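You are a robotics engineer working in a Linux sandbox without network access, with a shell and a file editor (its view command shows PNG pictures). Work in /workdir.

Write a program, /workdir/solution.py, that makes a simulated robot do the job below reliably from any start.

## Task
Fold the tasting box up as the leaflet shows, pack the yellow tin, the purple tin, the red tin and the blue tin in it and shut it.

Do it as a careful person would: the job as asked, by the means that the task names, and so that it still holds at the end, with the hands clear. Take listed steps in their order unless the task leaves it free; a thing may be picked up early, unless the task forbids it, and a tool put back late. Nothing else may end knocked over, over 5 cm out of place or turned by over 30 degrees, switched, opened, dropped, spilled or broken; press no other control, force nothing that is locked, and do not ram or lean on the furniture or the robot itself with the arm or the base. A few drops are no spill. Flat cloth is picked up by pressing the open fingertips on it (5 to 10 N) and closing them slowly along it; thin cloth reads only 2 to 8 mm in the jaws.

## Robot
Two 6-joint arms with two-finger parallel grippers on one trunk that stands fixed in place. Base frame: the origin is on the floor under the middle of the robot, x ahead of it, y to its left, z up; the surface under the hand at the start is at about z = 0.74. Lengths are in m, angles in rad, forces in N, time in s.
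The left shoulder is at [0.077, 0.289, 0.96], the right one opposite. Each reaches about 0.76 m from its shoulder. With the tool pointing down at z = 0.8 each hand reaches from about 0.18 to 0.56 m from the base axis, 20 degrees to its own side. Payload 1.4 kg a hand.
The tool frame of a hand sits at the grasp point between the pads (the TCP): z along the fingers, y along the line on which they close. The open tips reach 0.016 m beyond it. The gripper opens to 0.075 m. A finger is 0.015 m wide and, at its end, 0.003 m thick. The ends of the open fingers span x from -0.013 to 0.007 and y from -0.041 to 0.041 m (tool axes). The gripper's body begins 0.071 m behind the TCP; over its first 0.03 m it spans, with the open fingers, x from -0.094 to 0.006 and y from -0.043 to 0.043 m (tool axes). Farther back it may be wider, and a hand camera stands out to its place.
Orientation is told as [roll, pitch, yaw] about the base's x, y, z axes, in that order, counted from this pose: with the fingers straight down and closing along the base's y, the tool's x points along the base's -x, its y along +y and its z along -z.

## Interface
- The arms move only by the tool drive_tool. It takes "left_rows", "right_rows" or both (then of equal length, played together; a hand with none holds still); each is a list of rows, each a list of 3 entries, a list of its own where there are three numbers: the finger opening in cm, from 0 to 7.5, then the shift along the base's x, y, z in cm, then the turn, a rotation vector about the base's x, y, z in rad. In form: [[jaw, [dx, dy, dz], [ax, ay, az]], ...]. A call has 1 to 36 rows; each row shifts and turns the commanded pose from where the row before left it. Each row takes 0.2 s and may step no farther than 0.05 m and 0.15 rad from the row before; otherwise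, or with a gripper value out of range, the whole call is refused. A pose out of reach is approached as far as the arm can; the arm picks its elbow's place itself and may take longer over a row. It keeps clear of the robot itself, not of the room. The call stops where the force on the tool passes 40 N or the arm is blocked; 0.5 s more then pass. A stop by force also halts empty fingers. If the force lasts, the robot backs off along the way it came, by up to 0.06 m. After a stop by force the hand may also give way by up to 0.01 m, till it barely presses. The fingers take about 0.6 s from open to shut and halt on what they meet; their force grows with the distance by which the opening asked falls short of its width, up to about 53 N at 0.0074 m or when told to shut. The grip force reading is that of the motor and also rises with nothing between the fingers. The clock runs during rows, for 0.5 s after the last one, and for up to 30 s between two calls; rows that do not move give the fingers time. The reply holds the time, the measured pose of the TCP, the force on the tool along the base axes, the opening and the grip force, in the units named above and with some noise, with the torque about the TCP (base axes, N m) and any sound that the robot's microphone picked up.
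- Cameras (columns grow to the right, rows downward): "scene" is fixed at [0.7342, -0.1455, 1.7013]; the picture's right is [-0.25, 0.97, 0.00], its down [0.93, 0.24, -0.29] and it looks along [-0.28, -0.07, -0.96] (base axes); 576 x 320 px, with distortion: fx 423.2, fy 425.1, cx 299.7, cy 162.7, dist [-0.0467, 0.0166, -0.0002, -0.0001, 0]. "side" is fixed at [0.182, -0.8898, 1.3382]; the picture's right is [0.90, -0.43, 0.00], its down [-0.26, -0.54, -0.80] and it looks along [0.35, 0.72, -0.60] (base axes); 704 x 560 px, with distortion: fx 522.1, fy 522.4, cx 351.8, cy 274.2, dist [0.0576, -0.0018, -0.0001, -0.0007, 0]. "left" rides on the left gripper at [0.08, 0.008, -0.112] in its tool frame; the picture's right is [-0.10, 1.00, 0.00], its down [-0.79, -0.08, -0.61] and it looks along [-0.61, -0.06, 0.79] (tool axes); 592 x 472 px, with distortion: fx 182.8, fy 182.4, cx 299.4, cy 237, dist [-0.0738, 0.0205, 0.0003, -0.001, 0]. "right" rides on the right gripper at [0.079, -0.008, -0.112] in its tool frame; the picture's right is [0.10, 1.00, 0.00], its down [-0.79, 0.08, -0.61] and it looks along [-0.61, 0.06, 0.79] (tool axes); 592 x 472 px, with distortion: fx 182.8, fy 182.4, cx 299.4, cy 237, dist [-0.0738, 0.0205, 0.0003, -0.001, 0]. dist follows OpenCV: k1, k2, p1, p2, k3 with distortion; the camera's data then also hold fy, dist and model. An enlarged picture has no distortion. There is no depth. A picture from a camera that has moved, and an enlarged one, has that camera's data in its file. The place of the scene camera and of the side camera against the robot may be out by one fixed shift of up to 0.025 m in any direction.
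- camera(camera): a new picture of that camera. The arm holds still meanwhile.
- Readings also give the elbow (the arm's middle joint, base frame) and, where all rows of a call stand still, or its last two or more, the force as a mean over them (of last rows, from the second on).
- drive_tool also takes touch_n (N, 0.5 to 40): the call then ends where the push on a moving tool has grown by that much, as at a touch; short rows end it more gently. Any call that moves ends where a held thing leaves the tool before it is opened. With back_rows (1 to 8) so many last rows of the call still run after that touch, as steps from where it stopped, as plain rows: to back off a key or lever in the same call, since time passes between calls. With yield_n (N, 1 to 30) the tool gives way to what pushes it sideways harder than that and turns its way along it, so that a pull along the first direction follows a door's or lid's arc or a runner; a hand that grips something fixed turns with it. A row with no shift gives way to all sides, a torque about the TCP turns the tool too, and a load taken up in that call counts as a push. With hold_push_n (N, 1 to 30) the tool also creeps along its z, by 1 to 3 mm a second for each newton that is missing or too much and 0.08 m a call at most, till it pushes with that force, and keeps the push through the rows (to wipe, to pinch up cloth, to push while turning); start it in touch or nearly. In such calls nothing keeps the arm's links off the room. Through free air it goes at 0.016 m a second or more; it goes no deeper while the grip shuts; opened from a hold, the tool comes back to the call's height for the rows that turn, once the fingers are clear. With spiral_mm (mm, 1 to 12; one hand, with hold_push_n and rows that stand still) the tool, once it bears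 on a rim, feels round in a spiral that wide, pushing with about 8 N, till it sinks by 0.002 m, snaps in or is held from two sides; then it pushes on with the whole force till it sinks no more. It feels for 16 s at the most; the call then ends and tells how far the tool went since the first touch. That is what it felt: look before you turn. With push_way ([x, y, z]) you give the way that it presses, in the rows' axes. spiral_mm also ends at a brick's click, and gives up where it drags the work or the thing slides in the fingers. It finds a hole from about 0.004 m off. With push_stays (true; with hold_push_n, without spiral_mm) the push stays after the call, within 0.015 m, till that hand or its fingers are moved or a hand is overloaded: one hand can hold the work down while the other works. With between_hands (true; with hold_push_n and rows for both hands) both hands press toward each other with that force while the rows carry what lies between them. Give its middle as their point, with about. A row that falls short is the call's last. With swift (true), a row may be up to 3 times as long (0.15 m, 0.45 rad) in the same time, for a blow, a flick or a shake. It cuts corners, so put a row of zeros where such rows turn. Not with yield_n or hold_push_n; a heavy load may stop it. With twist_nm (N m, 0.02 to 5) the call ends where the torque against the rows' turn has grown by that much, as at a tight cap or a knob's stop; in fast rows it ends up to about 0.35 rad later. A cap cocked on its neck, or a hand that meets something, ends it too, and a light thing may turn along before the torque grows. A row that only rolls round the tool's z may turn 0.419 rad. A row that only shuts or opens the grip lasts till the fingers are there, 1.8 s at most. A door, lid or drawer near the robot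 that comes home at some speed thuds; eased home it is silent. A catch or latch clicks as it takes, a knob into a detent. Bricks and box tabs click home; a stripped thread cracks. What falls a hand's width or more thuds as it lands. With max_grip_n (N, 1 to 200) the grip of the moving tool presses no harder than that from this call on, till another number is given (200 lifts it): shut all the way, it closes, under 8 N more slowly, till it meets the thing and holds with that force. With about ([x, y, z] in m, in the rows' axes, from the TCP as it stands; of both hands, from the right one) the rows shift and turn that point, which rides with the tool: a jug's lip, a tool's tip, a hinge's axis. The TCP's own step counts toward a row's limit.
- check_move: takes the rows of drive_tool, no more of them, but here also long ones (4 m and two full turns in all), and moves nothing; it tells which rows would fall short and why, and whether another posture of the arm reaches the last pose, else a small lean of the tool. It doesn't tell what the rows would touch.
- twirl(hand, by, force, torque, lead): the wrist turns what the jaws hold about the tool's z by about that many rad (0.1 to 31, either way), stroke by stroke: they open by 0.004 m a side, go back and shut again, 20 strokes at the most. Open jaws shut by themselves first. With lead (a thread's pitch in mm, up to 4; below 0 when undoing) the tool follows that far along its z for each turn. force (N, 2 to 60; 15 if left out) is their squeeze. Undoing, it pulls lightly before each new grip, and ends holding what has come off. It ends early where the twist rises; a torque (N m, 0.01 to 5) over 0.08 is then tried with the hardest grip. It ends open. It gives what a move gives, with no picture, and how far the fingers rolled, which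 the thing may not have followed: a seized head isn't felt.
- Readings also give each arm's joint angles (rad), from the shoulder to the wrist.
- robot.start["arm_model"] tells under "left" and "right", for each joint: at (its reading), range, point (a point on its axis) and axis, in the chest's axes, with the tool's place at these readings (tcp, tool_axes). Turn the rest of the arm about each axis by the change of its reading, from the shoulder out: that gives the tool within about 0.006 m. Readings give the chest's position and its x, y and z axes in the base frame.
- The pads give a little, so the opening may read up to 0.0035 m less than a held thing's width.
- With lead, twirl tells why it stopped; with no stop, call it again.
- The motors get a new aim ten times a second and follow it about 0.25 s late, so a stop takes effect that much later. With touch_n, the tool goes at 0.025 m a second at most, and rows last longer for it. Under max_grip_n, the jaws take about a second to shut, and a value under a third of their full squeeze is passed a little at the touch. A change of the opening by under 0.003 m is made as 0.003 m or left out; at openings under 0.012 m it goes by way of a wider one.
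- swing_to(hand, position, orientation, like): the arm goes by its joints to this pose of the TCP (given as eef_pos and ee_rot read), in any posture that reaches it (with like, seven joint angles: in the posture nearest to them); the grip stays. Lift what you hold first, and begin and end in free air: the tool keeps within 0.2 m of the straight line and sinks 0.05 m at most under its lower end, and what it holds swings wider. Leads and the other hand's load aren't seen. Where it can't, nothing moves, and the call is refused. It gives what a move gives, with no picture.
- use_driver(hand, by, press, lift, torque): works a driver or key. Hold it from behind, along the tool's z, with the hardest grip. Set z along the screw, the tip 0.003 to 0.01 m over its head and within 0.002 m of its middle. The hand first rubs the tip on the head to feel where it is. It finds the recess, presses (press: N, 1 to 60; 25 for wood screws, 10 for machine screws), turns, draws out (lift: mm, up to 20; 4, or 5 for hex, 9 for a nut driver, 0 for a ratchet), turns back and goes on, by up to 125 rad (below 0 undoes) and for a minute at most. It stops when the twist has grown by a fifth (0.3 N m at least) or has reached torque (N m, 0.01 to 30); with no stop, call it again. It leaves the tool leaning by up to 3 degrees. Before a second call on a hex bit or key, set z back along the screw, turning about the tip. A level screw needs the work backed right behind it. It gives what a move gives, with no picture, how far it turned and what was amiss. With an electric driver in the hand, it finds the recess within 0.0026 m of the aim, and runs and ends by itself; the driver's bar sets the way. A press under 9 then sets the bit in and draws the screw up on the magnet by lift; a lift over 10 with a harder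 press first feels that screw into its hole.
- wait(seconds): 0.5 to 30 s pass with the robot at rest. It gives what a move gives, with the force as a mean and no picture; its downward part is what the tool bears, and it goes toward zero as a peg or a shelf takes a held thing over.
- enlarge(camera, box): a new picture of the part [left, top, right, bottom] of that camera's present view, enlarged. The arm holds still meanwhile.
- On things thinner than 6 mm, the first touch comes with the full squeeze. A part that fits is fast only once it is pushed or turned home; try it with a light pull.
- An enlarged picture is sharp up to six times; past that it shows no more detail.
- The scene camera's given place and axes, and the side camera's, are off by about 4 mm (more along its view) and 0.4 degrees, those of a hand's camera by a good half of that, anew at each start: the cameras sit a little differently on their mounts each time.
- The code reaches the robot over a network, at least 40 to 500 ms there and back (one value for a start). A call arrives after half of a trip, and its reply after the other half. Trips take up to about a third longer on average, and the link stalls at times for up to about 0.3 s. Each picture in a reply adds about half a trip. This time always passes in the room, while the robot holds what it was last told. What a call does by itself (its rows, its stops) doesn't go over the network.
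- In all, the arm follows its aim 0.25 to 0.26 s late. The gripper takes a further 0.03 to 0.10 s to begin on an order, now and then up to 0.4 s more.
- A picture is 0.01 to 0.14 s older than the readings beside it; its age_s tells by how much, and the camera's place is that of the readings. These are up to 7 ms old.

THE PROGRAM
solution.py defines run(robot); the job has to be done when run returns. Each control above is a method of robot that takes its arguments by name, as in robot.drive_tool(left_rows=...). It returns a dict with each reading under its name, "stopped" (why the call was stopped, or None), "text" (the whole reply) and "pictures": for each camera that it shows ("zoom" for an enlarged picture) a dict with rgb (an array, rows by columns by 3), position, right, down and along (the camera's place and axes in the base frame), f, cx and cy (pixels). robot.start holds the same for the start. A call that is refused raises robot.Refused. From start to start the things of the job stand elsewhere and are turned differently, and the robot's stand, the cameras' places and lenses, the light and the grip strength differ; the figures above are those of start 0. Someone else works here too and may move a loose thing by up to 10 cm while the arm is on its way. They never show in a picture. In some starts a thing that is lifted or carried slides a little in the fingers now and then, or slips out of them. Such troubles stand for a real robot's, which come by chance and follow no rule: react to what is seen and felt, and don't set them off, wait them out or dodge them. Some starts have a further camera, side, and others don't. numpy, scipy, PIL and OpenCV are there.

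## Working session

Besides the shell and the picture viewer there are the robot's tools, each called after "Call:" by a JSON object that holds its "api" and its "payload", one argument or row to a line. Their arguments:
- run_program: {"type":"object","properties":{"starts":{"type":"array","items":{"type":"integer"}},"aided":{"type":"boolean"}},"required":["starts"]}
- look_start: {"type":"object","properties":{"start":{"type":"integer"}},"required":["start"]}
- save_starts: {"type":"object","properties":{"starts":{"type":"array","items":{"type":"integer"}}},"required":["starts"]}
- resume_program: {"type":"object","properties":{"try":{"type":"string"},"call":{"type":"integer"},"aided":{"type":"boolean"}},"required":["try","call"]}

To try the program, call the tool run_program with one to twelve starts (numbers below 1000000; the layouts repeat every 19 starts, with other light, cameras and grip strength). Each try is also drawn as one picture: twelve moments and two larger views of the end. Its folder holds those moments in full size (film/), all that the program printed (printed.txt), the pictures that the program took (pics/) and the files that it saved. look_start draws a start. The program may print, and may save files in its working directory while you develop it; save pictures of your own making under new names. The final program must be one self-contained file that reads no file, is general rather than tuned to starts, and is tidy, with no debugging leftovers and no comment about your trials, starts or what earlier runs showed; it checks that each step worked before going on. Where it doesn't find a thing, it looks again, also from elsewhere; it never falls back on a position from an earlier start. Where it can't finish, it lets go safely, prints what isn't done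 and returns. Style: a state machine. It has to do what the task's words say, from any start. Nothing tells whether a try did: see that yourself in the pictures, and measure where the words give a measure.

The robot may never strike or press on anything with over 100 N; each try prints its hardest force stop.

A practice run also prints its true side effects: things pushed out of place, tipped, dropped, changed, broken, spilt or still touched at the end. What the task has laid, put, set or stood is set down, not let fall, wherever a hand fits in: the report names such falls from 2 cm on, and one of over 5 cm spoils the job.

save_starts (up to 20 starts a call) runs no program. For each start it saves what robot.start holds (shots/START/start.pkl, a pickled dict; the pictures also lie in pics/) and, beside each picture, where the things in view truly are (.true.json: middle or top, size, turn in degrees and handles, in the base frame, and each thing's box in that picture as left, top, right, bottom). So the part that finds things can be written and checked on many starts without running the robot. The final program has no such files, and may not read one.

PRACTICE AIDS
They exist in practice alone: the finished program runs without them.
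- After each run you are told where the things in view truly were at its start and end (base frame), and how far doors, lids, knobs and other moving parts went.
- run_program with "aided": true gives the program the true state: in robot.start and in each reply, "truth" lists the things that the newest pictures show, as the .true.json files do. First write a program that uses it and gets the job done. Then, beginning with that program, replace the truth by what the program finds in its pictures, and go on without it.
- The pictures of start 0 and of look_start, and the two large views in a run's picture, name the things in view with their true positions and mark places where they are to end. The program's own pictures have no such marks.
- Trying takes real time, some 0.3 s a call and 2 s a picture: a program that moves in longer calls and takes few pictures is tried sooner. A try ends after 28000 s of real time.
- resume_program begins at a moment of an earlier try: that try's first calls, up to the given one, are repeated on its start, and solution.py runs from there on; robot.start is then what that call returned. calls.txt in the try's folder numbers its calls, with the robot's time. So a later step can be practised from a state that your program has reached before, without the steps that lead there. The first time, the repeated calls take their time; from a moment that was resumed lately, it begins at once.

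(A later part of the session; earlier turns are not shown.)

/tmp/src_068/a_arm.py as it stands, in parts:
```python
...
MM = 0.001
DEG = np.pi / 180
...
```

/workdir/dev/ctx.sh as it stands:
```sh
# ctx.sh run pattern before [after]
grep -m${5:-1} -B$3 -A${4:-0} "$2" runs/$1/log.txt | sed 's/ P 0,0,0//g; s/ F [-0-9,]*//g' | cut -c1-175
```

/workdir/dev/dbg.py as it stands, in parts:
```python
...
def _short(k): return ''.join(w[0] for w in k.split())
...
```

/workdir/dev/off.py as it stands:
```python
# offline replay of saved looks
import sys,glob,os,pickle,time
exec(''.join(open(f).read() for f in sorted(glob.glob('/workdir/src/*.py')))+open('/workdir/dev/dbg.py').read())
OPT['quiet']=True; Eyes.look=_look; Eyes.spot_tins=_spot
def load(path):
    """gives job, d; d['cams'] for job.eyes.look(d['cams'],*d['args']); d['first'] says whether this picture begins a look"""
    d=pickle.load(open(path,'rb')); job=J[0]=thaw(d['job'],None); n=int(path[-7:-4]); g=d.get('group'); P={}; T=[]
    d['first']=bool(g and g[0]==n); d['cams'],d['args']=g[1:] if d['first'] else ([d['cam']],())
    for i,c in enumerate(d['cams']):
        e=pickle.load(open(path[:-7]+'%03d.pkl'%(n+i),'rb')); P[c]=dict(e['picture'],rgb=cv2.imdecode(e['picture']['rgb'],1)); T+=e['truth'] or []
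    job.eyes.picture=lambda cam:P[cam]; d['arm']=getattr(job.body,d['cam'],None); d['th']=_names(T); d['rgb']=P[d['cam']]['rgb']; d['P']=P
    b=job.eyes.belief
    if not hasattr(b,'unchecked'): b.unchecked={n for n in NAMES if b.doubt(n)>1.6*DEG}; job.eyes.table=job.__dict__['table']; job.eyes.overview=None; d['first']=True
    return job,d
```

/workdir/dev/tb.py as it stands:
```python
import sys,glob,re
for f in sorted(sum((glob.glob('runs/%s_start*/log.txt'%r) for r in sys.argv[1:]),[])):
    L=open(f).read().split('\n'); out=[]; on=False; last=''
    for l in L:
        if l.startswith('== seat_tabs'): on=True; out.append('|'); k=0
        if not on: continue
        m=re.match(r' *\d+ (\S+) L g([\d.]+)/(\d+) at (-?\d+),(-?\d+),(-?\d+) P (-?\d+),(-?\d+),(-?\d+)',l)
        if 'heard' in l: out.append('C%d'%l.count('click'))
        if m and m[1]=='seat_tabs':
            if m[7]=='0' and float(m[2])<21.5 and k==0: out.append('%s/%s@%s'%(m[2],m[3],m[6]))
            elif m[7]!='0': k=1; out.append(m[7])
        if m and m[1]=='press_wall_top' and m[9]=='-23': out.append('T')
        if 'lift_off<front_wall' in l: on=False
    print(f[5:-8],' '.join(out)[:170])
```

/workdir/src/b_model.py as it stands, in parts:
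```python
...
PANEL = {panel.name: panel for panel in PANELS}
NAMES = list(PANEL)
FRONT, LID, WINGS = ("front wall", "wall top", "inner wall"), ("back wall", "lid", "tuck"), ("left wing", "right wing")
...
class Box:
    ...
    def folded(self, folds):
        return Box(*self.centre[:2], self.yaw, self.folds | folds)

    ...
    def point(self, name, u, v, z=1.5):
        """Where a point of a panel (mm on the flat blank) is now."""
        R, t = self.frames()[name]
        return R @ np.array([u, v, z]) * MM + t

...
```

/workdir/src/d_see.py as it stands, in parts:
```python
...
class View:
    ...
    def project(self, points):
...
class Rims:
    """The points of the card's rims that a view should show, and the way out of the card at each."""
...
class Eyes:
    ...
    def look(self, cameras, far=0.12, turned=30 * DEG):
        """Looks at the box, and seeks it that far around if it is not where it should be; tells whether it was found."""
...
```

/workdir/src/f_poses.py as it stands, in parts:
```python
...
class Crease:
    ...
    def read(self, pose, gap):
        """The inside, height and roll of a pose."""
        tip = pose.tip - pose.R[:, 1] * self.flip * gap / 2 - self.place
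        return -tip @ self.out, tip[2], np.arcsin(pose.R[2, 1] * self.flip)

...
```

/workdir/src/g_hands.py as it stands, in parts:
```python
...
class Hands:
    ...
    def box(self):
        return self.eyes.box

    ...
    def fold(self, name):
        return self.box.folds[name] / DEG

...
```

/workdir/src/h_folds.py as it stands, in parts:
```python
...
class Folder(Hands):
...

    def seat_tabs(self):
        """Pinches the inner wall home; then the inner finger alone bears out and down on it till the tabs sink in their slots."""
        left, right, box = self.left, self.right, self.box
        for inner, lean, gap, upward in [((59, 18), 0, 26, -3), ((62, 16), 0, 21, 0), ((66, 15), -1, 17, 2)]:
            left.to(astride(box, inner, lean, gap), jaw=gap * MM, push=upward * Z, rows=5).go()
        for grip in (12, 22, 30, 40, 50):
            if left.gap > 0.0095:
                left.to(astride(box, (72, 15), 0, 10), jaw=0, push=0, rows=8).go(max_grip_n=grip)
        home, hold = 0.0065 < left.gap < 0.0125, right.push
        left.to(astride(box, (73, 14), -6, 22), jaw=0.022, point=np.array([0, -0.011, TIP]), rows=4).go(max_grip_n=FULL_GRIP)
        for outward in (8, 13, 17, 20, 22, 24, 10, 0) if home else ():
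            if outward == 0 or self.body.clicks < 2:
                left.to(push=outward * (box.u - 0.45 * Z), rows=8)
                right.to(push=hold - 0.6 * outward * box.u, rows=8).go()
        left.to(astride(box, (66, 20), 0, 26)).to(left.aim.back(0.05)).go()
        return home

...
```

```bash
cd /workdir && python3 dev/tb.py 073; sed 's/ F [-0-9,]*//g; s/ P 0,0,0//g' runs/073_start59/log.txt | sed -n '/== shut/,$p' | grep -v "^!!\|raise_back L\|let_go" | cut -c1-175 | sed -n '8,70p'
```

```text
073_start44 | 17.5/0@19 9.1/13@19 8 13 17 20 22 C2 24 T
073_start48 | 21.0/2@16 16.4/8@17 13.3/8@17 8.7/26@17 8 13 17 20 22 C2 24 T
073_start49 | 21.0/28@22 21.0/10@22 19.6/18@22 18.2/30@22 17.4/39@22 17.1/37@22 | 19.9/6@10 17.1/6@10 8.7/30@10 8 13 17 20 C2 22 T
073_start50 | 19.2/15@17 18.4/11@17 10.4/16@18 8.8/30@17 8 13 17 20 C2 22 T
073_start51 | 19.9/22@20 19.3/9@20 15.7/18@20 8.7/26@20 8 13 17 20 C2 22 T
073_start52 | 21.1/2@22 18.0/9@22 17.5/10@22 15.6/18@22 8.7/27@22 8 13 17 20 C2 22 T
073_start53 | 21.0/2@19 17.4/8@19 15.1/9@19 8.7/21@19 8 13 17 20 C2 22 T
073_start54 | 21.0/4@23 20.2/24@24 19.9/11@23 19.3/21@23 18.9/28@23 18.3/32@23 17.2/42@23 | 17.6/8@12 17.4/7@13 8.6/37@12 8 13 17 20 C2 22 T
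073_start55 | 20.2/6@19 18.6/17@19 18.2/15@19 15.7/19@19 8.6/26@19 8 13 17 20 C2 22 T
073_start56 | 21.1/1@20 16.0/18@20 15.6/11@20 8.8/22@20 8 C2 13 T
073_start59 | 20.9/11@19 19.0/19@19 18.7/8@19 16.6/18@19 8.7/29@19 8 13 17 20 22 C2 24 T
073_start60 | 19.8/16@17 19.7/9@17 9.9/15@17 8.6/29@18 8 13 17 20 C2 22 T
 905 bring_lid_over L g0.0/39 at 57,-2,43 P -6,0,-25 off -6,-1,1 R g69.9/0 at -100,2,68 P 0,-0,0 off -1,2,3
 906 bring_lid_over L g0.0/40 at 57,-2,42 P -7,0,-25 off -6,-1,0 R g69.9/0 at -91,3,68 P 2,-0,0 off 1,3,-0
 907 bring_lid_over L g0.0/40 at 57,-2,42 P -9,0,-25 off -6,-1,0 R g69.9/0 at -79,3,74 P 4,-0,0 off 3,3,3
 908 bring_lid_over L g0.0/40 at 57,-2,42 P -11,0,-25 off -7,-1,0 R g69.9/0 at -61,2,81 P 6,-0,-0 off 8,2,10
 910 bring_lid_over L g0.0/40 at 56,-2,42 P -12,0,-25 off -7,-1,-0 R g70.3/2 at -53,4,75 P 7,-0,-1 off 7,4,10
 911 bring_lid_over L g0.0/40 at 56,-2,42 P -12,0,-25 off -7,-1,-0 R g70.3/1 at -48,4,69 P 7,-0,-2 off 7,4,10
 913 bring_lid_over L g0.0/39 at 57,-2,42 P -4,0,-25 off -7,-2,0 R g70.1/0 at -52,3,64 P 1,-0,-2 off 6,3,4
== tuck_in t912.9
 916 tuck_in L g60.5/0 at 134,-1,101 off 1,-1,-4
  look124 zl q0.82 0.402 0.074 78 err 4 1 0 bw=88~1/90 l=62~2/59 t=50~1/52 rbe=84~1/90 lbe=85~1/90
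 921 tuck_in L g48.5/0 at 47,-1,120 off -3,-1,2
 923 tuck_in L g44.5/0 at 45,-1,104 P -2,-0,-2 off -5,-1,-6 R g69.9/0 at -58,4,60 P 2,0,-2 off 3,4,0
 925 tuck_in L g40.7/0 at 43,-0,101 P -4,-0,-3 off -5,-0,-7 R g70.1/0 at -58,4,60 P 3,0,-2 off 3,4,-1
 927 tuck_in L g35.9/0 at 42,-1,102 P -4,-0,-3 off -3,-1,-3 R g70.2/0 at -58,4,60 P 4,0,-2 off 3,5,-1
 929 tuck_in L g31.1/1 at 39,-1,100 P -6,-0,-4 off -2,-1,-5 R g70.2/1 at -59,4,60 P 5,0,-2 off 3,5,-1
 930 tuck_in L g31.1/1 at 43,-0,89 P -6,-0,-3 off -3,-0,-5 R g70.2/1 at -59,4,59 P 5,0,-2 off 3,5,-1
 932 tuck_in L g30.9/1 at 47,0,75 P -6,-0,-2 off -4,0,-1 R g70.2/2 at -59,4,60 P 5,0,-2 off 3,5,-1
 935 tuck_in L g32.2/1 at 48,1,65 P -5,-0,-2 off -6,1,-1 R g70.2/0 at -59,4,59 P 4,0,-2 off 3,5,-1
 942 tuck_in L g42.1/0 at 64,1,49 P 0,0,-12 off -0,1,-7 R g69.9/0 at -62,3,56 P 1,0,-2 off -1,3,-4
 944 tuck_in R g69.9/0 at -88,0,147 off -3,0,-5
 947 tuck_in L g42.3/0 at 61,2,139 off 1,2,-7
 950 rest<shut R g75.0/0 at -525,-5,162 off -1,1,-2
  look126 zl q0.70 0.401 0.069 78 err 5 2 0 bw=84~1/? l=87~2/95 t=100~5/85
TROUBLE shut t950 ['shut']: the lid does not stay shut
   regain l [-1.085 -0.87  -2.63 ] [-0.885 -0.17  -1.13 ] [0.004 0.003 0.005] False t960
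  look128 s q0.84 0.400 0.068 78 err 4 1 0 bw=84~5/? l=87~6/95 t=100~11/85 rbe=85~1/89 rw=91~11/89 lw=99~11/?
  look129 zlr q0.75 0.401 0.066 78 err 5 -1 0 bw=83~5/? l=88~5/95 t=97~10/85 rbe=85~1/89 rw=64~5/89 lw=83~5/89
== shut t960.4 cpu 109
 973 press_front L g0.0/40 at 86,2,87 off 1,2,2
  look132 zl q0.81 0.400 0.068 78 err 4 1 0 bw=85~2/? l=85~2/95 t=111~4/85 rw=84~2/89 lw=83~2/89
 981 press_front L g0.0/40 at 61,-0,51 P -5,-0,-25 off -2,-0,9
== raise_back t980.6
 986 raise_back R g0.0/40 at -156,3,11 off -1,3,1
 987 land<raise_back R g0.0/40 at -150,2,2 P 0,0,-2 off -2,2,2
1003 raise_back R g0.0/40 at -159,-1,44 off 1,-1,-1
== bring_lid_over t1002.7
1004 bring_lid_over R g70.3/0 at -147,-0,76 off 0,-0,0
1006 bring_lid_over L g0.0/40 at 54,-0,50 P -5,-0,-25 off -9,-0,8 R g70.3/0 at -99,2,67 off -0,2,3
1007 bring_lid_over L g0.0/40 at 54,-0,50 P -7,-0,-25 off -9,-0,8 R g70.3/0 at -92,2,70 P 2,0,0 off 1,2,2
1008 bring_lid_over L g0.0/40 at 53,-0,50 P -9,-0,-25 off -10,-0,8 R g70.3/0 at -79,1,77 P 4,0,0 off 4,1,6
1010 bring_lid_over L g0.0/40 at 53,-0,49 P -11,-0,-25 off -10,-0,7 R g70.3/0 at -64,2,76 P 6,0,-0 off 5,2,6
1011 bring_lid_over L g0.0/39 at 53,-0,50 P -12,-0,-25 off -10,-0,8 R g70.5/1 at -55,2,67 P 7,0,-1 off 4,2,2
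1013 bring_lid_over L g0.0/40 at 53,-0,49 P -12,-0,-25 off -10,-0,7 R g70.6/2 at -50,3,61 P 7,0,-2 off 5,3,2
1015 bring_lid_over L g0.0/40 at 53,-0,50 P -4,-0,-25 off -10,-0,8 R g70.3/0 at -58,6,54 P 2,0,-2 off 1,6,-6
== tuck_in t1014.7
1018 tuck_in L g59.9/0 at 132,1,102 off -1,1,-4
  look134 zl q0.81 0.402 0.076 79 err 4 0 1 bw=87~1/88 l=82~2/95 t=77~1/83 rbe=85~1/89 rw=83~1/88 lbe=85~1/89
TROUBLE shut t1018 ['shut', 'tuck_in']: the lid did not come over
  look136 s q0.91 0.401 0.077 78 err 3 1 0 bw=84~5/? l=88~6/95 t=98~11/83 rbe=85~1/89 rw=83~11/88 lw=84~5/?
  look137 zlr q0.73 0.403 0.076 79 err 5 -0 1 bw=84~5/? l=86~5/95 t=97~9/83 rbe=85~1/89 rw=63~5/88 lw=111~11/89
== shut t1030.5 cpu 125
1043 press_front L g0.0/36 at 85,0,86 off 0,0,1
  look140 zl q0.80 0.401 0.077 79 err 3 1 1 bw=84~2/? l=84~2/95 t=110~3/83 rw=91~2/88 lw=112~10/89
1050 press_front L g0.0/37 at 61,0,49 P -5,0,-25 off -2,0,7
== raise_back t1050.2
1055 raise_back R g0.0/40 at -156,1,12 off -1,1,2
1057 land<raise_back R g0.0/40 at -149,2,3 P 0,0,-2 off -1,2,3
1072 raise_back R g0.0/40 at -160,1,41 off 0,1,-4
== bring_lid_over t1072.5
1074 bring_lid_over R g69.9/0 at -148,-1,76 off -0,-1,0
1076 bring_lid_over L g0.0/37 at 54,0,50 P -6,0,-25 off -9,0,8 R g69.9/0 at -99,1,66 P 0,-0,0 off 0,1,1
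1077 bring_lid_over L g0.0/36 at 54,0,50 P -7,0,-25 off -9,0,8 R g69.9/0 at -91,3,68 P 2,-0,0 off 1,3,-1
1078 bring_lid_over L g0.0/37 at 53,0,49 P -9,0,-25 off -10,0,7 R g69.9/0 at -78,3,75 P 4,-0,0 off 5,3,5
```

```bash
cd /workdir && for s in runs/070_start* runs/073_start*; do grep -B1 "^END DONE\|TROUBLE shut" $s/log.txt | grep look | head -1 | cut -c1-110; grep -A1 "rest<shut R" $s/log.txt | grep look | head -1 | cut -c1-110; done; cat dev/v2.py
```

```text
END DONE t928 real 1450 cpu 78 looks 108
  look107 zl q0.83 0.388 0.094 82 err -12 -6 -1 bw=88~1/? l=90~1/95 t=85~2/85
END DONE t872 real 1397 cpu 87 looks 110
  look109 zl q0.87 0.392 0.069 83 err 11 -5 -0 bw=87~1/? l=93~2/95 t=102~5/85
END DONE t844 real 1363 cpu 94 looks 118
  look117 zl q0.79 0.381 0.069 82 err 5 -4 -0 bw=88~1/? l=93~2/95 t=85~2/85
END DONE t1028 real 1573 cpu 89 looks 136
  look135 zl q0.87 0.391 0.094 82 err 6 -11 -2 bw=87~1/? l=94~1/95 t=117~5/85
END DONE t909 real 1439 cpu 76 looks 110
  look109 zl q0.90 0.391 0.068 83 err -0 -7 -0 bw=88~1/? l=94~2/95 t=122~5/85
END DONE t881 real 1432 cpu 82 looks 125
  look124 zl q0.83 0.400 0.070 79 err -6 0 -0 bw=88~1/? l=90~1/95 t=85~2/85
END DONE t917 real 1412 cpu 107 looks 130
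  look129 zl q0.89 0.401 0.095 82 err -1 -5 0 bw=88~1/? l=94~2/95 t=105~5/85 rs=100~0/90
END DONE t901 real 1416 cpu 90 looks 117
  look116 zl q0.92 0.393 0.095 83 err -11 -4 -1 bw=88~1/? l=90~1/95 t=115~5/85
END DONE t1009 real 1415 cpu 86 looks 121
  look120 zl q0.86 0.393 0.096 82 err -6 1 0 bw=86~1/? l=91~1/95 t=112~5/85
END DONE t901 real 1348 cpu 84 looks 116
  look115 zl q0.85 0.393 0.092 82 err 6 1 0 bw=88~1/? l=90~1/95 t=85~2/85
END DONE t812 real 1262 cpu 85 looks 108
  look107 zl q0.91 0.392 0.073 82 err 2 -6 -0 bw=87~1/? l=94~1/95 t=85~2/85 rs=100~0/90
END DONE t901 real 1355 cpu 87 looks 118
  look117 zl q0.88 0.393 0.102 82 err -9 1 0 bw=88~1/? l=89~1/95 t=85~2/85
END DONE t877 real 1314 cpu 91 looks 110
  look109 zl q0.84 0.403 0.073 82 err 1 -5 -1 bw=88~1/? l=89~1/95 t=85~2/85 rs=104~0/90
END DONE t877 real 1310 cpu 80 looks 114
  look113 zl q0.81 0.393 0.099 82 err 3 -4 -0 bw=89~1/? l=89~1/95 t=85~2/85
END DONE t937 real 1419 cpu 88 looks 129
  look128 zl q0.89 0.390 0.093 84 err 8 5 1 bw=87~1/? l=91~1/95 t=120~5/85
END DONE t1018 real 1489 cpu 96 looks 124
  look123 zl q0.88 0.404 0.093 82 err 8 1 -0 bw=87~1/? l=90~1/95 t=110~5/85
END DONE t972 real 1415 cpu 89 looks 112
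  look111 zl q0.92 0.393 0.076 83 err -11 -3 -0 bw=88~1/? l=93~2/95 t=115~5/85 rs=101~0/90
END DONE t864 real 1367 cpu 88 looks 127
  look126 zl q0.92 0.389 0.092 82 err -2 5 0 bw=87~1/? l=97~1/95 t=108~5/85
  look126 zl q0.70 0.401 0.069 78 err 5 2 0 bw=84~1/? l=87~2/95 t=100~5/85
  look126 zl q0.70 0.401 0.069 78 err 5 2 0 bw=84~1/? l=87~2/95 t=100~5/85
END DONE t875 real 1357 cpu 92 looks 119
  look118 zl q0.79 0.379 0.071 82 err 4 -3 -1 bw=87~1/? l=90~1/95 t=110~5/85
# overlay: green = fitted rims, red = rims with true folds
exec(open('/workdir/dev/off.py').read())
ims=[]; S=2
for a in sys.argv[1:]:
    if ':' not in a: exec(a); continue
    r,n,*f=a.split(':'); r=r.replace('_','_start'); job,d=load('/workdir/runs/%s/look%03d.pkl'%(r,int(n)))
    e=job.eyes; e.table=job.table; e.look([d['arm']]); v=e.seen[0]; th=d['th']
    im=cv2.resize(np.clip(d['rgb'][...,::-1]*(110/np.median(d['rgb'])),0,255).astype(np.uint8),None,fx=4,fy=4,interpolation=cv2.INTER_CUBIC)
    tb=job.box.folded({k:t['now']*DEG for k,t in th.items() if k in NAMES})
    for b,c in ((tb,(0,0,255)),(job.box,(0,255,0))):
        for p in Rims(v,b,NAMES).pixels: cv2.circle(im,tuple(np.round(p*4+1.5).astype(int)),2,c,-1)
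    name=[k for k in NAMES if _short(k)==f[0]][0] if f else 'base'; P=v.project(job.box.point(name,*(PANEL[name].corners.mean(0)/MM)))*4
    h=int(f[1]) if len(f)>1 else 400
    im=cv2.resize(cv2.getRectSubPix(im,(2*h,2*h),(float(P[0]),float(P[1]))),(560,560),interpolation=cv2.INTER_AREA); cv2.putText(im,a,(5,18),0,0.6,(255,255,255),2); ims.append(im)
while len(ims)%3: ims.append(ims[0]*0)
cv2.imwrite('/tmp/m.png',np.vstack([np.hstack(ims[i:i+3]) for i in range(0,len(ims),3)]))
```

```bash
cd /workdir && cat > dev/v2.py <<'EOF'
# overlay: green = fitted rims, red = rims with true folds.  args RUN_START:look[:panel:half]
exec(open('/workdir/dev/off.py').read())
ims=[]
for a in sys.argv[1:]:
    if ':' not in a: exec(a); continue
    r,n,*f=a.split(':'); r=r.replace('_','_start'); job,d=load('/workdir/runs/%s/look%03d.pkl'%(r,int(n)))
    e=job.eyes; e.look(d['cams'],*d['args']); th=d['th']
    print(a,'q%.2f'%e.share,' '.join('%s=%.0f'%(_short(k),job.fold(k)) for k in LID))
    for cam,v in zip(d['cams'],e.seen):
        rgb=d['P'][cam]['rgb']
        im=cv2.resize(np.clip(rgb[...,::-1]*(110/np.median(rgb)),0,255).astype(np.uint8),None,fx=4,fy=4,interpolation=cv2.INTER_CUBIC)
        tb=job.box.folded({k:t['now']*DEG for k,t in th.items() if k in NAMES})
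        for b,c in ((tb,(0,0,255)),(job.box,(0,255,0))):
            for p in Rims(v,b,NAMES).pixels: cv2.circle(im,tuple(np.round(p*4+1.5).astype(int)),3,c,-1)
        name=[k for k in NAMES if _short(k)==f[0]][0] if f else 'base'; P=v.project(job.box.point(name,*(PANEL[name].corners.mean(0)/MM)))*4
        h=int(f[1]) if len(f)>1 else 400
        if cam=='zoom': h=640
        im=cv2.resize(cv2.getRectSubPix(im,(2*h,2*h),(float(P[0]),float(P[1]))),(560,560),interpolation=cv2.INTER_AREA); cv2.putText(im,a,(5,18),0,0.6,(255,255,255),2); ims.append(im)
while len(ims)%2: ims.append(ims[0]*0)
cv2.imwrite('/tmp/m.png',np.vstack([np.hstack(ims[i:i+2]) for i in range(0,len(ims),2)]))
EOF
python3 dev/v2.py 073_59:126:l:500 073_51:109:l:500
```

```text
073_59:126:l:500 q0.70 bw=84 l=87 t=100
073_51:109:l:500 q0.84 bw=88 l=89 t=85
```

View /tmp/m.png

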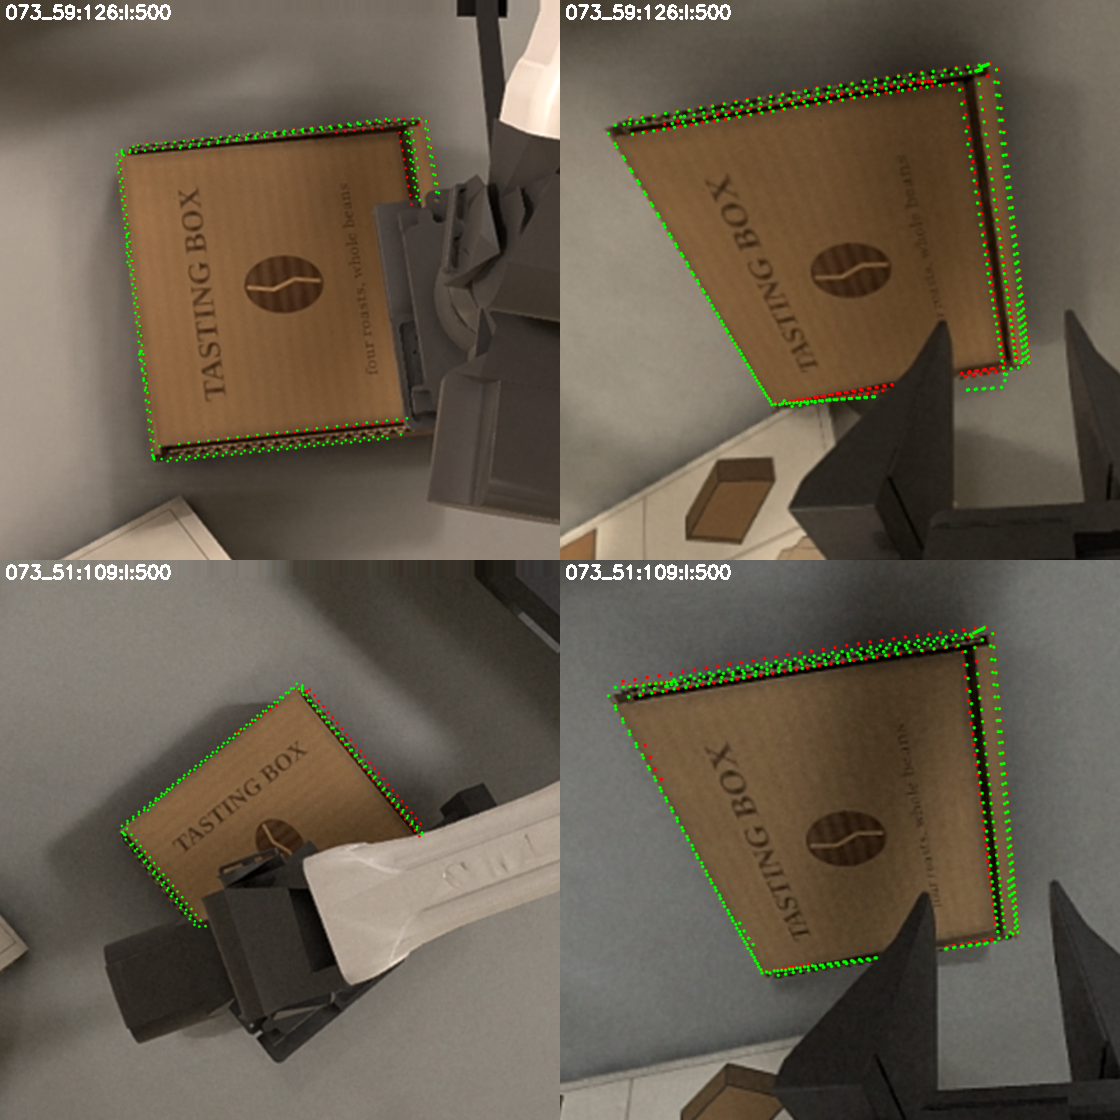

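```bash
cd /workdir && sed -n '/^class Witness/,/^def search_box/p' src/d_see.py | head -90
```

```text
class Witness:
    """Tells how well a view bears out a folded box: by the card it covers, and by the rims of the named panels."""

    def __init__(self, view, box, table, names):
        self.view, self.names = view, names
        area = (np.linalg.norm(box.centre - view.eye) / view.focal[0] / MM) ** 2
        self.evidence = (view.evidence(table) * area / AREA_UNIT).astype(np.float32)

    def score(self, box):
        frames, covered = box.frames(), np.zeros(self.evidence.shape, np.uint8)
        hulls = [panel.hull @ frames[panel.name][0].T + frames[panel.name][1] for panel in PANELS]
        pixels = np.round(8 * self.view.project(np.vstack(hulls))).astype(np.int32)
        for outline in np.split(pixels, np.cumsum([len(hull) for hull in hulls[:-1]])):
            cv2.fillConvexPoly(covered, cv2.convexHull(outline), 1, shift=3)
        rims = Rims(self.view, box, self.names)
        contrast = rims.contrast(self.view, 2) * [0.6, 0.9, 1, 0.9, 0.6] if len(rims.panel) else np.zeros((0, 1))
        return (cv2.mean(self.evidence, covered)[0] * cv2.countNonZero(covered)
                + rims.weight @ (np.clip(contrast.max(axis=1), 0, 1) - np.where(rims.outline, 0.45, 0.3)))


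AREA_UNIT, PRIOR = 30, 4


def search_folds(witnesses, box, doubts):
    """The box with the doubtful creases set as the witnesses and the old angles bear out best."""
    names, known = list(doubts), {}
    old, spread = np.array([box.folds[name] for name in names]), np.array(list(doubts.values()))
    lowest = np.array([-56 if "ear" in name else -9 for name in names]) * DEG

    def merit(angles):
        key = tuple(np.round(angles / DEG, 1))
        if key not in known:
            folded = box.folded(dict(zip(names, angles)))
            known[key] = sum(witness.score(folded) for witness in witnesses) - PRIOR * np.log(1 + ((angles - old) / spread) ** 2).sum()
        return known[key]

    single = np.eye(len(names))
    paired = [single[names.index(panel.parent)] - way for panel, way in zip(map(PANEL.get, names), single)
              if panel.parent in names and panel.out @ PANEL[panel.parent].out > 0]
    best = old
    for steps in [np.arange(-130, 131, 10), np.arange(-130, 131, 10 / 3), np.arange(-20, 21, 10 / 3), np.arange(-8, 9) * 5 / 3]:
        for way in paired + list(single):
            line = best + np.outer(steps * DEG, way)
            best = max([best, *line[((line > lowest) & (line < 125 * DEG) | (way == 0)).all(axis=1)]], key=merit)
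    return box.folded(dict(zip(names, best)))


def search_box(views, box, shifts, yaws):
```

```bash
cd /workdir && for s in 49 54 48; do echo "-- $s"; grep -m1 "== seat_tabs" -B2 -A9 runs/073_start$s/log.txt | grep -v "^!!\|==" | sed 's/ F [-0-9,]*//g; s/ P 0,0,0//g; s/seat_tabs //; s/R g0.0.* P/R P/' | cut -c1-100 ; done; echo; grep -m1 TROUBLE -B12 -A12 runs/073_start50/log.txt | cut -c1-170
```

```text
-- 49
 386 land<roll_front L g0.0/38 at 199,2,2 P 0,0,-2 off 1,2,1
 396 roll_front L g35.8/0 at 64,1,24 P 0,0,-6 off -6,1,1
 397 L g26.0/2 at 69,1,22 P 0,0,-3 off -3,1,4
 399 L g21.8/9 at 71,1,22 off -2,1,6
 400 L g21.0/28 at 71,1,22 P 0,0,2 off -4,1,7
 403 L g21.0/10 at 71,0,22 off -6,0,7
 405 L g19.6/18 at 72,0,22 off -5,0,7
 408 L g18.2/30 at 72,2,22 off -5,2,7
 410 L g17.4/39 at 72,1,22 off -5,1,7
 412 L g17.1/37 at 72,1,22 off -5,1,7
 414 L g22.1/1 at 73,1,22 off -10,1,7
-- 54
 518 land<roll_front L g0.0/44 at 200,0,-0 P 0,0,-2 off 2,0,-1
 528 roll_front L g35.9/1 at 63,-1,24 P 0,0,-6 off -7,-1,1
 529 L g26.2/2 at 68,-1,23 P 0,0,-3 off -4,-1,5
   * t532 stopped in row 5 (left hand): the held thing left the tool; the commanded pose is now the 
     stop l cmd-read [-1.097  1.864 -7.938] [ 0.01  -0.002 -0.001][-0.3 -0.5  0.1] gap 0.021 4.9
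 533 L g21.0/4 at 70,-1,23 off -3,-1,7
 535 L g20.2/24 at 71,-1,24 P 0,0,2 off -4,-1,8
 537 L g19.9/11 at 72,-2,23 off -5,-2,8
 540 L g19.3/21 at 72,-2,23 off -5,-2,8
 542 L g18.9/28 at 72,-2,23 off -5,-2,8
 544 L g18.3/32 at 72,-1,23 off -5,-1,8
-- 48
 476 land<roll_front L g0.0/38 at 200,-1,2 P 0,0,-2 off 2,-1,1
 486 roll_front L g36.1/2 at 67,-1,16 P 0,0,-6 off -3,-1,-7
 488 L g26.3/1 at 71,-1,15 P 0,0,-3 off -1,-1,-3
   * t489 stopped in row 3 (left hand): the held thing left the tool; the commanded pose is now the 
     stop l cmd-read [-0.973  0.392 -3.797] [ 0.014 -0.01  -0.006][-0.4  1.  -0.8] gap 0.021 1.6
 491 L g21.0/2 at 73,-0,16 off 0,-0,0
 492 L g16.4/8 at 74,-0,17 P 0,0,2 off -0,-0,2
 495 L g13.3/8 at 76,-1,17 off -1,-1,2
 497 L g8.7/26 at 78,-0,17 off 1,-0,2
 499 L g21.8/0 at 83,-1,17 off -1,-1,2
 501 L g22.4/3 at 85,-3,16 P 8,-0,-4 off 1,-3,1 R P -5,0,-25 off -2,3,-2

   * t658 stopped in row 35 (right hand): the held thing left the tool; the commanded pose is now the measured one
     stop r cmd-read [ 29.595  53.342 -86.155] [ 0.257 -0.207 -0.125] F [1.4 0.9 0.7] gap 0.0384 0.0
 661 roll_edge R g38.0/0 at -301,-2,16 P 0,0,-26 F -2,-0,31 off -10,-2,-1
 664 lift_flap R g75.2/0 at -291,-3,41 P 0,0,0 F 1,-3,-2 off 12,-3,-16
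 666 lift_flap R g75.2/0 at -176,-3,69 P 0,0,0 F -1,0,-1 off 15,-3,-13
  look93 zr q0.93 0.394 0.097 82 err -9 1 0 t=16~3/?
== raise_lid t666.1
 671 raise_lid R g0.0/35 at -329,-3,-0 P 0,0,0 F 0,0,1 off 13,-3,-13
 672 land<raise_lid R g0.0/36 at -327,-3,-2 P 0,0,-2 F -2,-1,6 off 14,-3,-3
   * t674 stops so far: 1, the hardest at 40 N stopped in row 5 (right hand): the force on the tool passed its limit at 40 N (the readings are from after the
     stop r cmd-read [-5.417 14.323 11.47 ] [-0.012 -0.058  0.093] F [ 0.1 -1.   0.1] gap 0.0 0.1
 674 raise_lid R g0.0/0 at -318,-7,4 P 0,0,0 F -1,-0,0 off 0,0,0
TROUBLE lid t674 ['raise_lid', 'go', 'go']: stopped in row 5 (right hand): the force on the tool passed its limit at 40 N (the readings are from after the stop); the comm
   * t677 stops so far: 1, the hardest at 40 N
 677 let_go R g12.0/0 at -361,-3,37 P 0,0,0 F 1,0,-2 off 2,3,-7
   * t680 stops so far: 1, the hardest at 40 N
   regain r [-1.474  1.749 -8.563] [0.526 0.249 0.237] [-0.002 -0.003 -0.002] False t681
 681 rest<let_go R g75.2/0 at -544,20,164 P 0,0,0 F 1,2,-1 off 0,-0,0
   * t683 stops so far: 1, the hardest at 40 N
 683 let_go L g20.8/0 at 85,1,91 P 0,0,0 F -1,-3,-1 off 3,-0,-7
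   * t686 stops so far: 1, the hardest at 40 N
   regain l [ 2.314 -1.977 -3.247] [ 0.114 -0.277 -1.947] [ 0.003 -0.     0.   ] False t687
 687 rest<let_go L g75.2/0 at 184,150,162 P 0,0,0 F -0,-1,-0 off -0,0,-2
  look95 s q0.89 0.395 0.101 82 err -9 -1 0 wt=95~1/91 bw=-0~7/? l=-0~8/? t=16~10/20 rw=-0~8/? lw=2~9/?
  look96 zlr q0.95 0.396 0.103 82 err -8 1 0 wt=95~1/91 bw=-0~5/? l=-0~5/? t=19~5/20 rw=-0~5/? lw=-1~5/?
```

```bash
cd /workdir && grep -n "afloat\|astray" src/*.py | cut -c1-160; sed -n '/    def regain/,/^class Body/p' src/a_arm.py; sed -n '/^class Body/,$p' src/a_arm.py
```

```text
src/a_arm.py:221:        self.jaw, self.sent, self.astray, self.afloat = min(OPEN, self.gap), self.read, False, True
src/a_arm.py:254:        self.push, self.point, self.sent, self.astray = np.zeros(3), TIP * Z, self.read, True
src/a_arm.py:263:            self.astray = bool(body.reading["stopped"])
src/a_arm.py:297:        self.aim, self.jaw, self.push, self.point, self.afloat = aim, jaw, push, point, False
src/a_arm.py:414:                    arm.sent, arm.astray = arm.read, True
src/a_arm.py:422:                    arm.sent, arm.astray = tracks[arm][max(0, index - (arm.name == short[1]))][0], True
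src/a_arm.py:425:            if arm.astray and arm.afloat:
src/g_hands.py:75:        arm.follow(best[1], jaw).afloat = True
src/i_job.py:154:        """The tins that are not on a spot in the box, those astray in it first, and the spots that are free."""
src/i_job.py:181:                astray = self.box.holds(self.tins[colour])
src/i_job.py:182:                spot = min(spots, key=lambda each: astray * np.linalg.norm(self.tins[colour] - self.box.at(*each)))
src/i_job.py:183:                if not astray and self.plan_carry(colour, self.box.at(*spot, 3))[0] < 0:
    def regain(self):
        """After a stop the robot's aim is known only roughly; in free air it is given anew."""
        body, angles = self.body, Rotation.from_matrix(self.sent.R @ DOWN).as_euler("xyz")
        with contextlib.suppress(body.robot.Refused):
            body.reading = body.robot.swing_to(hand=self.name, position=self.sent.p.tolist(), orientation=angles.tolist(),
                                               like=list(body.reading[self.name + "_joint angles"]))
            self.astray = bool(body.reading["stopped"])

    def relax(self):
        """Drops what is queued; the next move begins where the hand is, without a push."""
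        self.aim, self.command, self.steps = self.now, self.sent, []
        self.push, self.point = np.zeros(3), TIP * Z

    def correct(self, offset):
        q = self.joints(self.aim)
        if q is not None:
            self.aim = self.pose(q + offset - self.offset)
        self.offset = offset

    def loaded(self, aim, push, point):
        """What to command so that the soft arm stands at aim and pushes as asked at a point of the tool."""
        q = self.joints(aim)
        if q is None:
            raise Trouble("the %s arm cannot reach there" % self.name)
        load = self.torques(q, aim, push, point)
        sag = JOINT_FLEX * (self.torques(q, aim, HAND_WEIGHT, HAND_MIDDLE) - load)
        return self.pose(np.clip(q - self.offset - sag + load / JOINT_STIFFNESS, JOINT_LOW - [0, 0, 0.15, 0, 0, 0], JOINT_HIGH))

    def allowed(self, aim, jaw, push, point):
        """The command for an aim, kept off the trunk: by pushing a little ahead as well, or else by standing farther ahead."""
        for ahead in np.linspace(0, 0.22, 12):
            command = self.loaded(aim, push + ahead * np.linalg.norm(push) * X, point)
            if gap_to_trunk(self.hand(command, jaw)) >= 0:
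                return command
        while gap_to_trunk(self.hand(command, jaw)) < 0:
            command = command.shifted(MM * X)
        return command

    def queue(self, aim, jaw, push, point):
        self.command = self.allowed(aim, max(jaw, self.gap), push, point)
        self.aim, self.jaw, self.push, self.point, self.afloat = aim, jaw, push, point, False
        self.steps.append((self.command, jaw))

    def to(self, aim=None, jaw=None, speed=0.12, spin=0.6, push=None, point=None, rows=1):
        """Goes straight to aim, while the push (N, at a point of the tool) changes evenly to the one given."""
        start, old_push, old_point = self.aim, self.push, self.point
        aim = start if aim is None else aim
        jaw = self.jaw if jaw is None else jaw
        push = old_push if push is None else push + np.zeros(3)
        point = old_point if point is None else point
        length, angle = start.distance(aim)
        time = max(length / speed, angle / spin, np.linalg.norm(push - old_push) / 30)
        count = max(rows, int(np.ceil(time / ROW_TIME - 1e-6)))
        for t in np.arange(1, count + 1) / count:
            self.queue(start.toward(aim, t), jaw, old_push + t * (push - old_push), old_point + t * (point - old_point))
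        return self

    def by(self, shift, **how):
        return self.to(self.aim.shifted(shift), **how)

    def rise(self, height, **how):
        return self.to(self.eased(self.aim.shifted(height * Z)), **how)

    def stay(self, seconds, jaw=None):
        return self.to(jaw=jaw, rows=int(round(seconds / ROW_TIME)))

    def clamp(self, grip):
        """Plays what is queued, then shuts the fingers and waits till they stand still."""
        self.to(jaw=0, rows=5).go(max_grip_n=grip)
        for _ in range(6):
            gap = self.gap
            if self.grip > 0.6 * min(grip, 30):
                break
            self.stay(0.6).go()
            if gap - self.gap < 0.7 * MM:
                break
        return self.gap

    def shortfall(self, most):
        """The further push (N, this much at most) that would take the soft arm's tip to where it aims."""
        rates = self.rates(self.joints(self.aim), self.aim.tip)[:3]
        more = np.linalg.solve(rates * (1 / JOINT_STIFFNESS + JOINT_FLEX) @ rates.T, self.aim.tip - self.now.tip)
        return more * min(1, most / (np.linalg.norm(more) + 1e-9))

    def room(self, poses, jaw=0.0):
        """Like ease, with the other arm where it aims."""
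        other = self.body.other(self)
        others = other.balls(other.aim, other.jaw)
        return min(min(self.ease(pose, jaw), (gap_between(self.balls(pose, jaw), others) - 0.012) / 0.02) for pose in poses)

    def joint_path(self, start, aim):
        first, last = self.joints(start), self.joints(aim)
        if first is None or last is None:
            raise Trouble("the %s arm cannot reach there" % self.name)
        count = int(np.abs(last - first).max() / 0.1) + 1
        return [self.pose(first + t * (last - first)) for t in np.arange(1, count + 1) / count]

    def follow(self, poses, jaw=None):
        for pose in poses:
            self.queue(pose, self.jaw if jaw is None else jaw, np.zeros(3), self.point)
        return self

    def swing(self, aim, jaw=None):
        """Goes to aim by the joints."""
        return self.follow(self.joint_path(self.aim, aim), jaw)

    def go(self, **options):
        self.body.go(**options)


class Body:
class Body:
    """The robot with its two arms and its newest reading."""

    def __init__(self, robot):
        self.robot, self.reading, self.clicks = robot, robot.start, 0
        self.left, self.right = self.arms = Arm(self, "left", 1), Arm(self, "right", -1)

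    def other(self, arm):
        return self.left if arm is self.right else self.right

    def send(self, tracks, first, options):
        """Plays as many steps from the first on as one call holds; gives the step that each row belongs to."""
        rows, owners, before = {arm: [] for arm in tracks}, [], {arm: arm.sent for arm in tracks}
        for index in range(first, len(next(iter(tracks.values())))):
            sizes = np.array([arm.sent.distance(track[index][0]) for arm, track in tracks.items()])
            parts = int((sizes / [0.048, 0.145]).max()) + 1
            if len(owners) + parts > 36:
                break
            for arm, track in tracks.items():
                command, jaw = track[index]
                shift, vector = (command.p - arm.sent.p) * 100 / parts, turn_of(command.R @ arm.sent.R.T) / parts
                rows[arm] += [[float(np.clip(jaw, 0, OPEN) * 100), shift.tolist(), vector.tolist()]] * parts
                arm.sent = command
            owners += [index] * parts
        try:
            self.reading = self.robot.drive_tool(**{arm.name + "_rows": each for arm, each in rows.items()}, **options)
        except self.robot.Refused as refusal:
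            for arm, command in before.items():
                arm.sent = command
            raise Trouble(str(refusal)) from None
        self.clicks += sum(sounds.count("click") for sounds in re.findall(r"heard: (.*)", self.reading["text"]))
        return owners

    def go(self, carrying=False, **options):
        """Plays the queued steps of both arms. Card that slides between the pads stops a call; then it goes on."""
        count = max(len(arm.steps) for arm in self.arms)
        tracks = {arm: arm.steps + [(arm.command, arm.jaw)] * (count - len(arm.steps)) for arm in self.arms}
        moving, done, slips = [arm for arm in self.arms if arm.steps], 0, 0
        self.left.steps, self.right.steps = [], []
        while done < count:
            owners = self.send({arm: tracks[arm] for arm in moving}, done, options)
            stop, done, options = self.reading["stopped"], owners[-1] + 1, {}
            if stop and "left the tool" in stop and not carrying and slips < 4:
                row = re.search(r"row (\d+)", stop)
                done = owners[min(int(row[1]), len(owners)) - 1] if row else owners[-1]
                moving, slips = self.arms, slips + 1
                for arm in self.arms:
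                    arm.sent, arm.astray = arm.read, True
            elif stop:
                for arm in self.arms:
                    arm.give_up()
                raise Trouble(stop)
            elif short := re.search(r"(\w+) hand out of reach.*?row (\d+)", self.reading["text"]):
                index = owners[min(int(short[2]), len(owners)) - 1]
                for arm in moving:
                    arm.sent, arm.astray = tracks[arm][max(0, index - (arm.name == short[1]))][0], True
                raise Trouble("the %s hand fell short" % short[1])
        for arm in self.arms:
            if arm.astray and arm.afloat:
                arm.regain()
```

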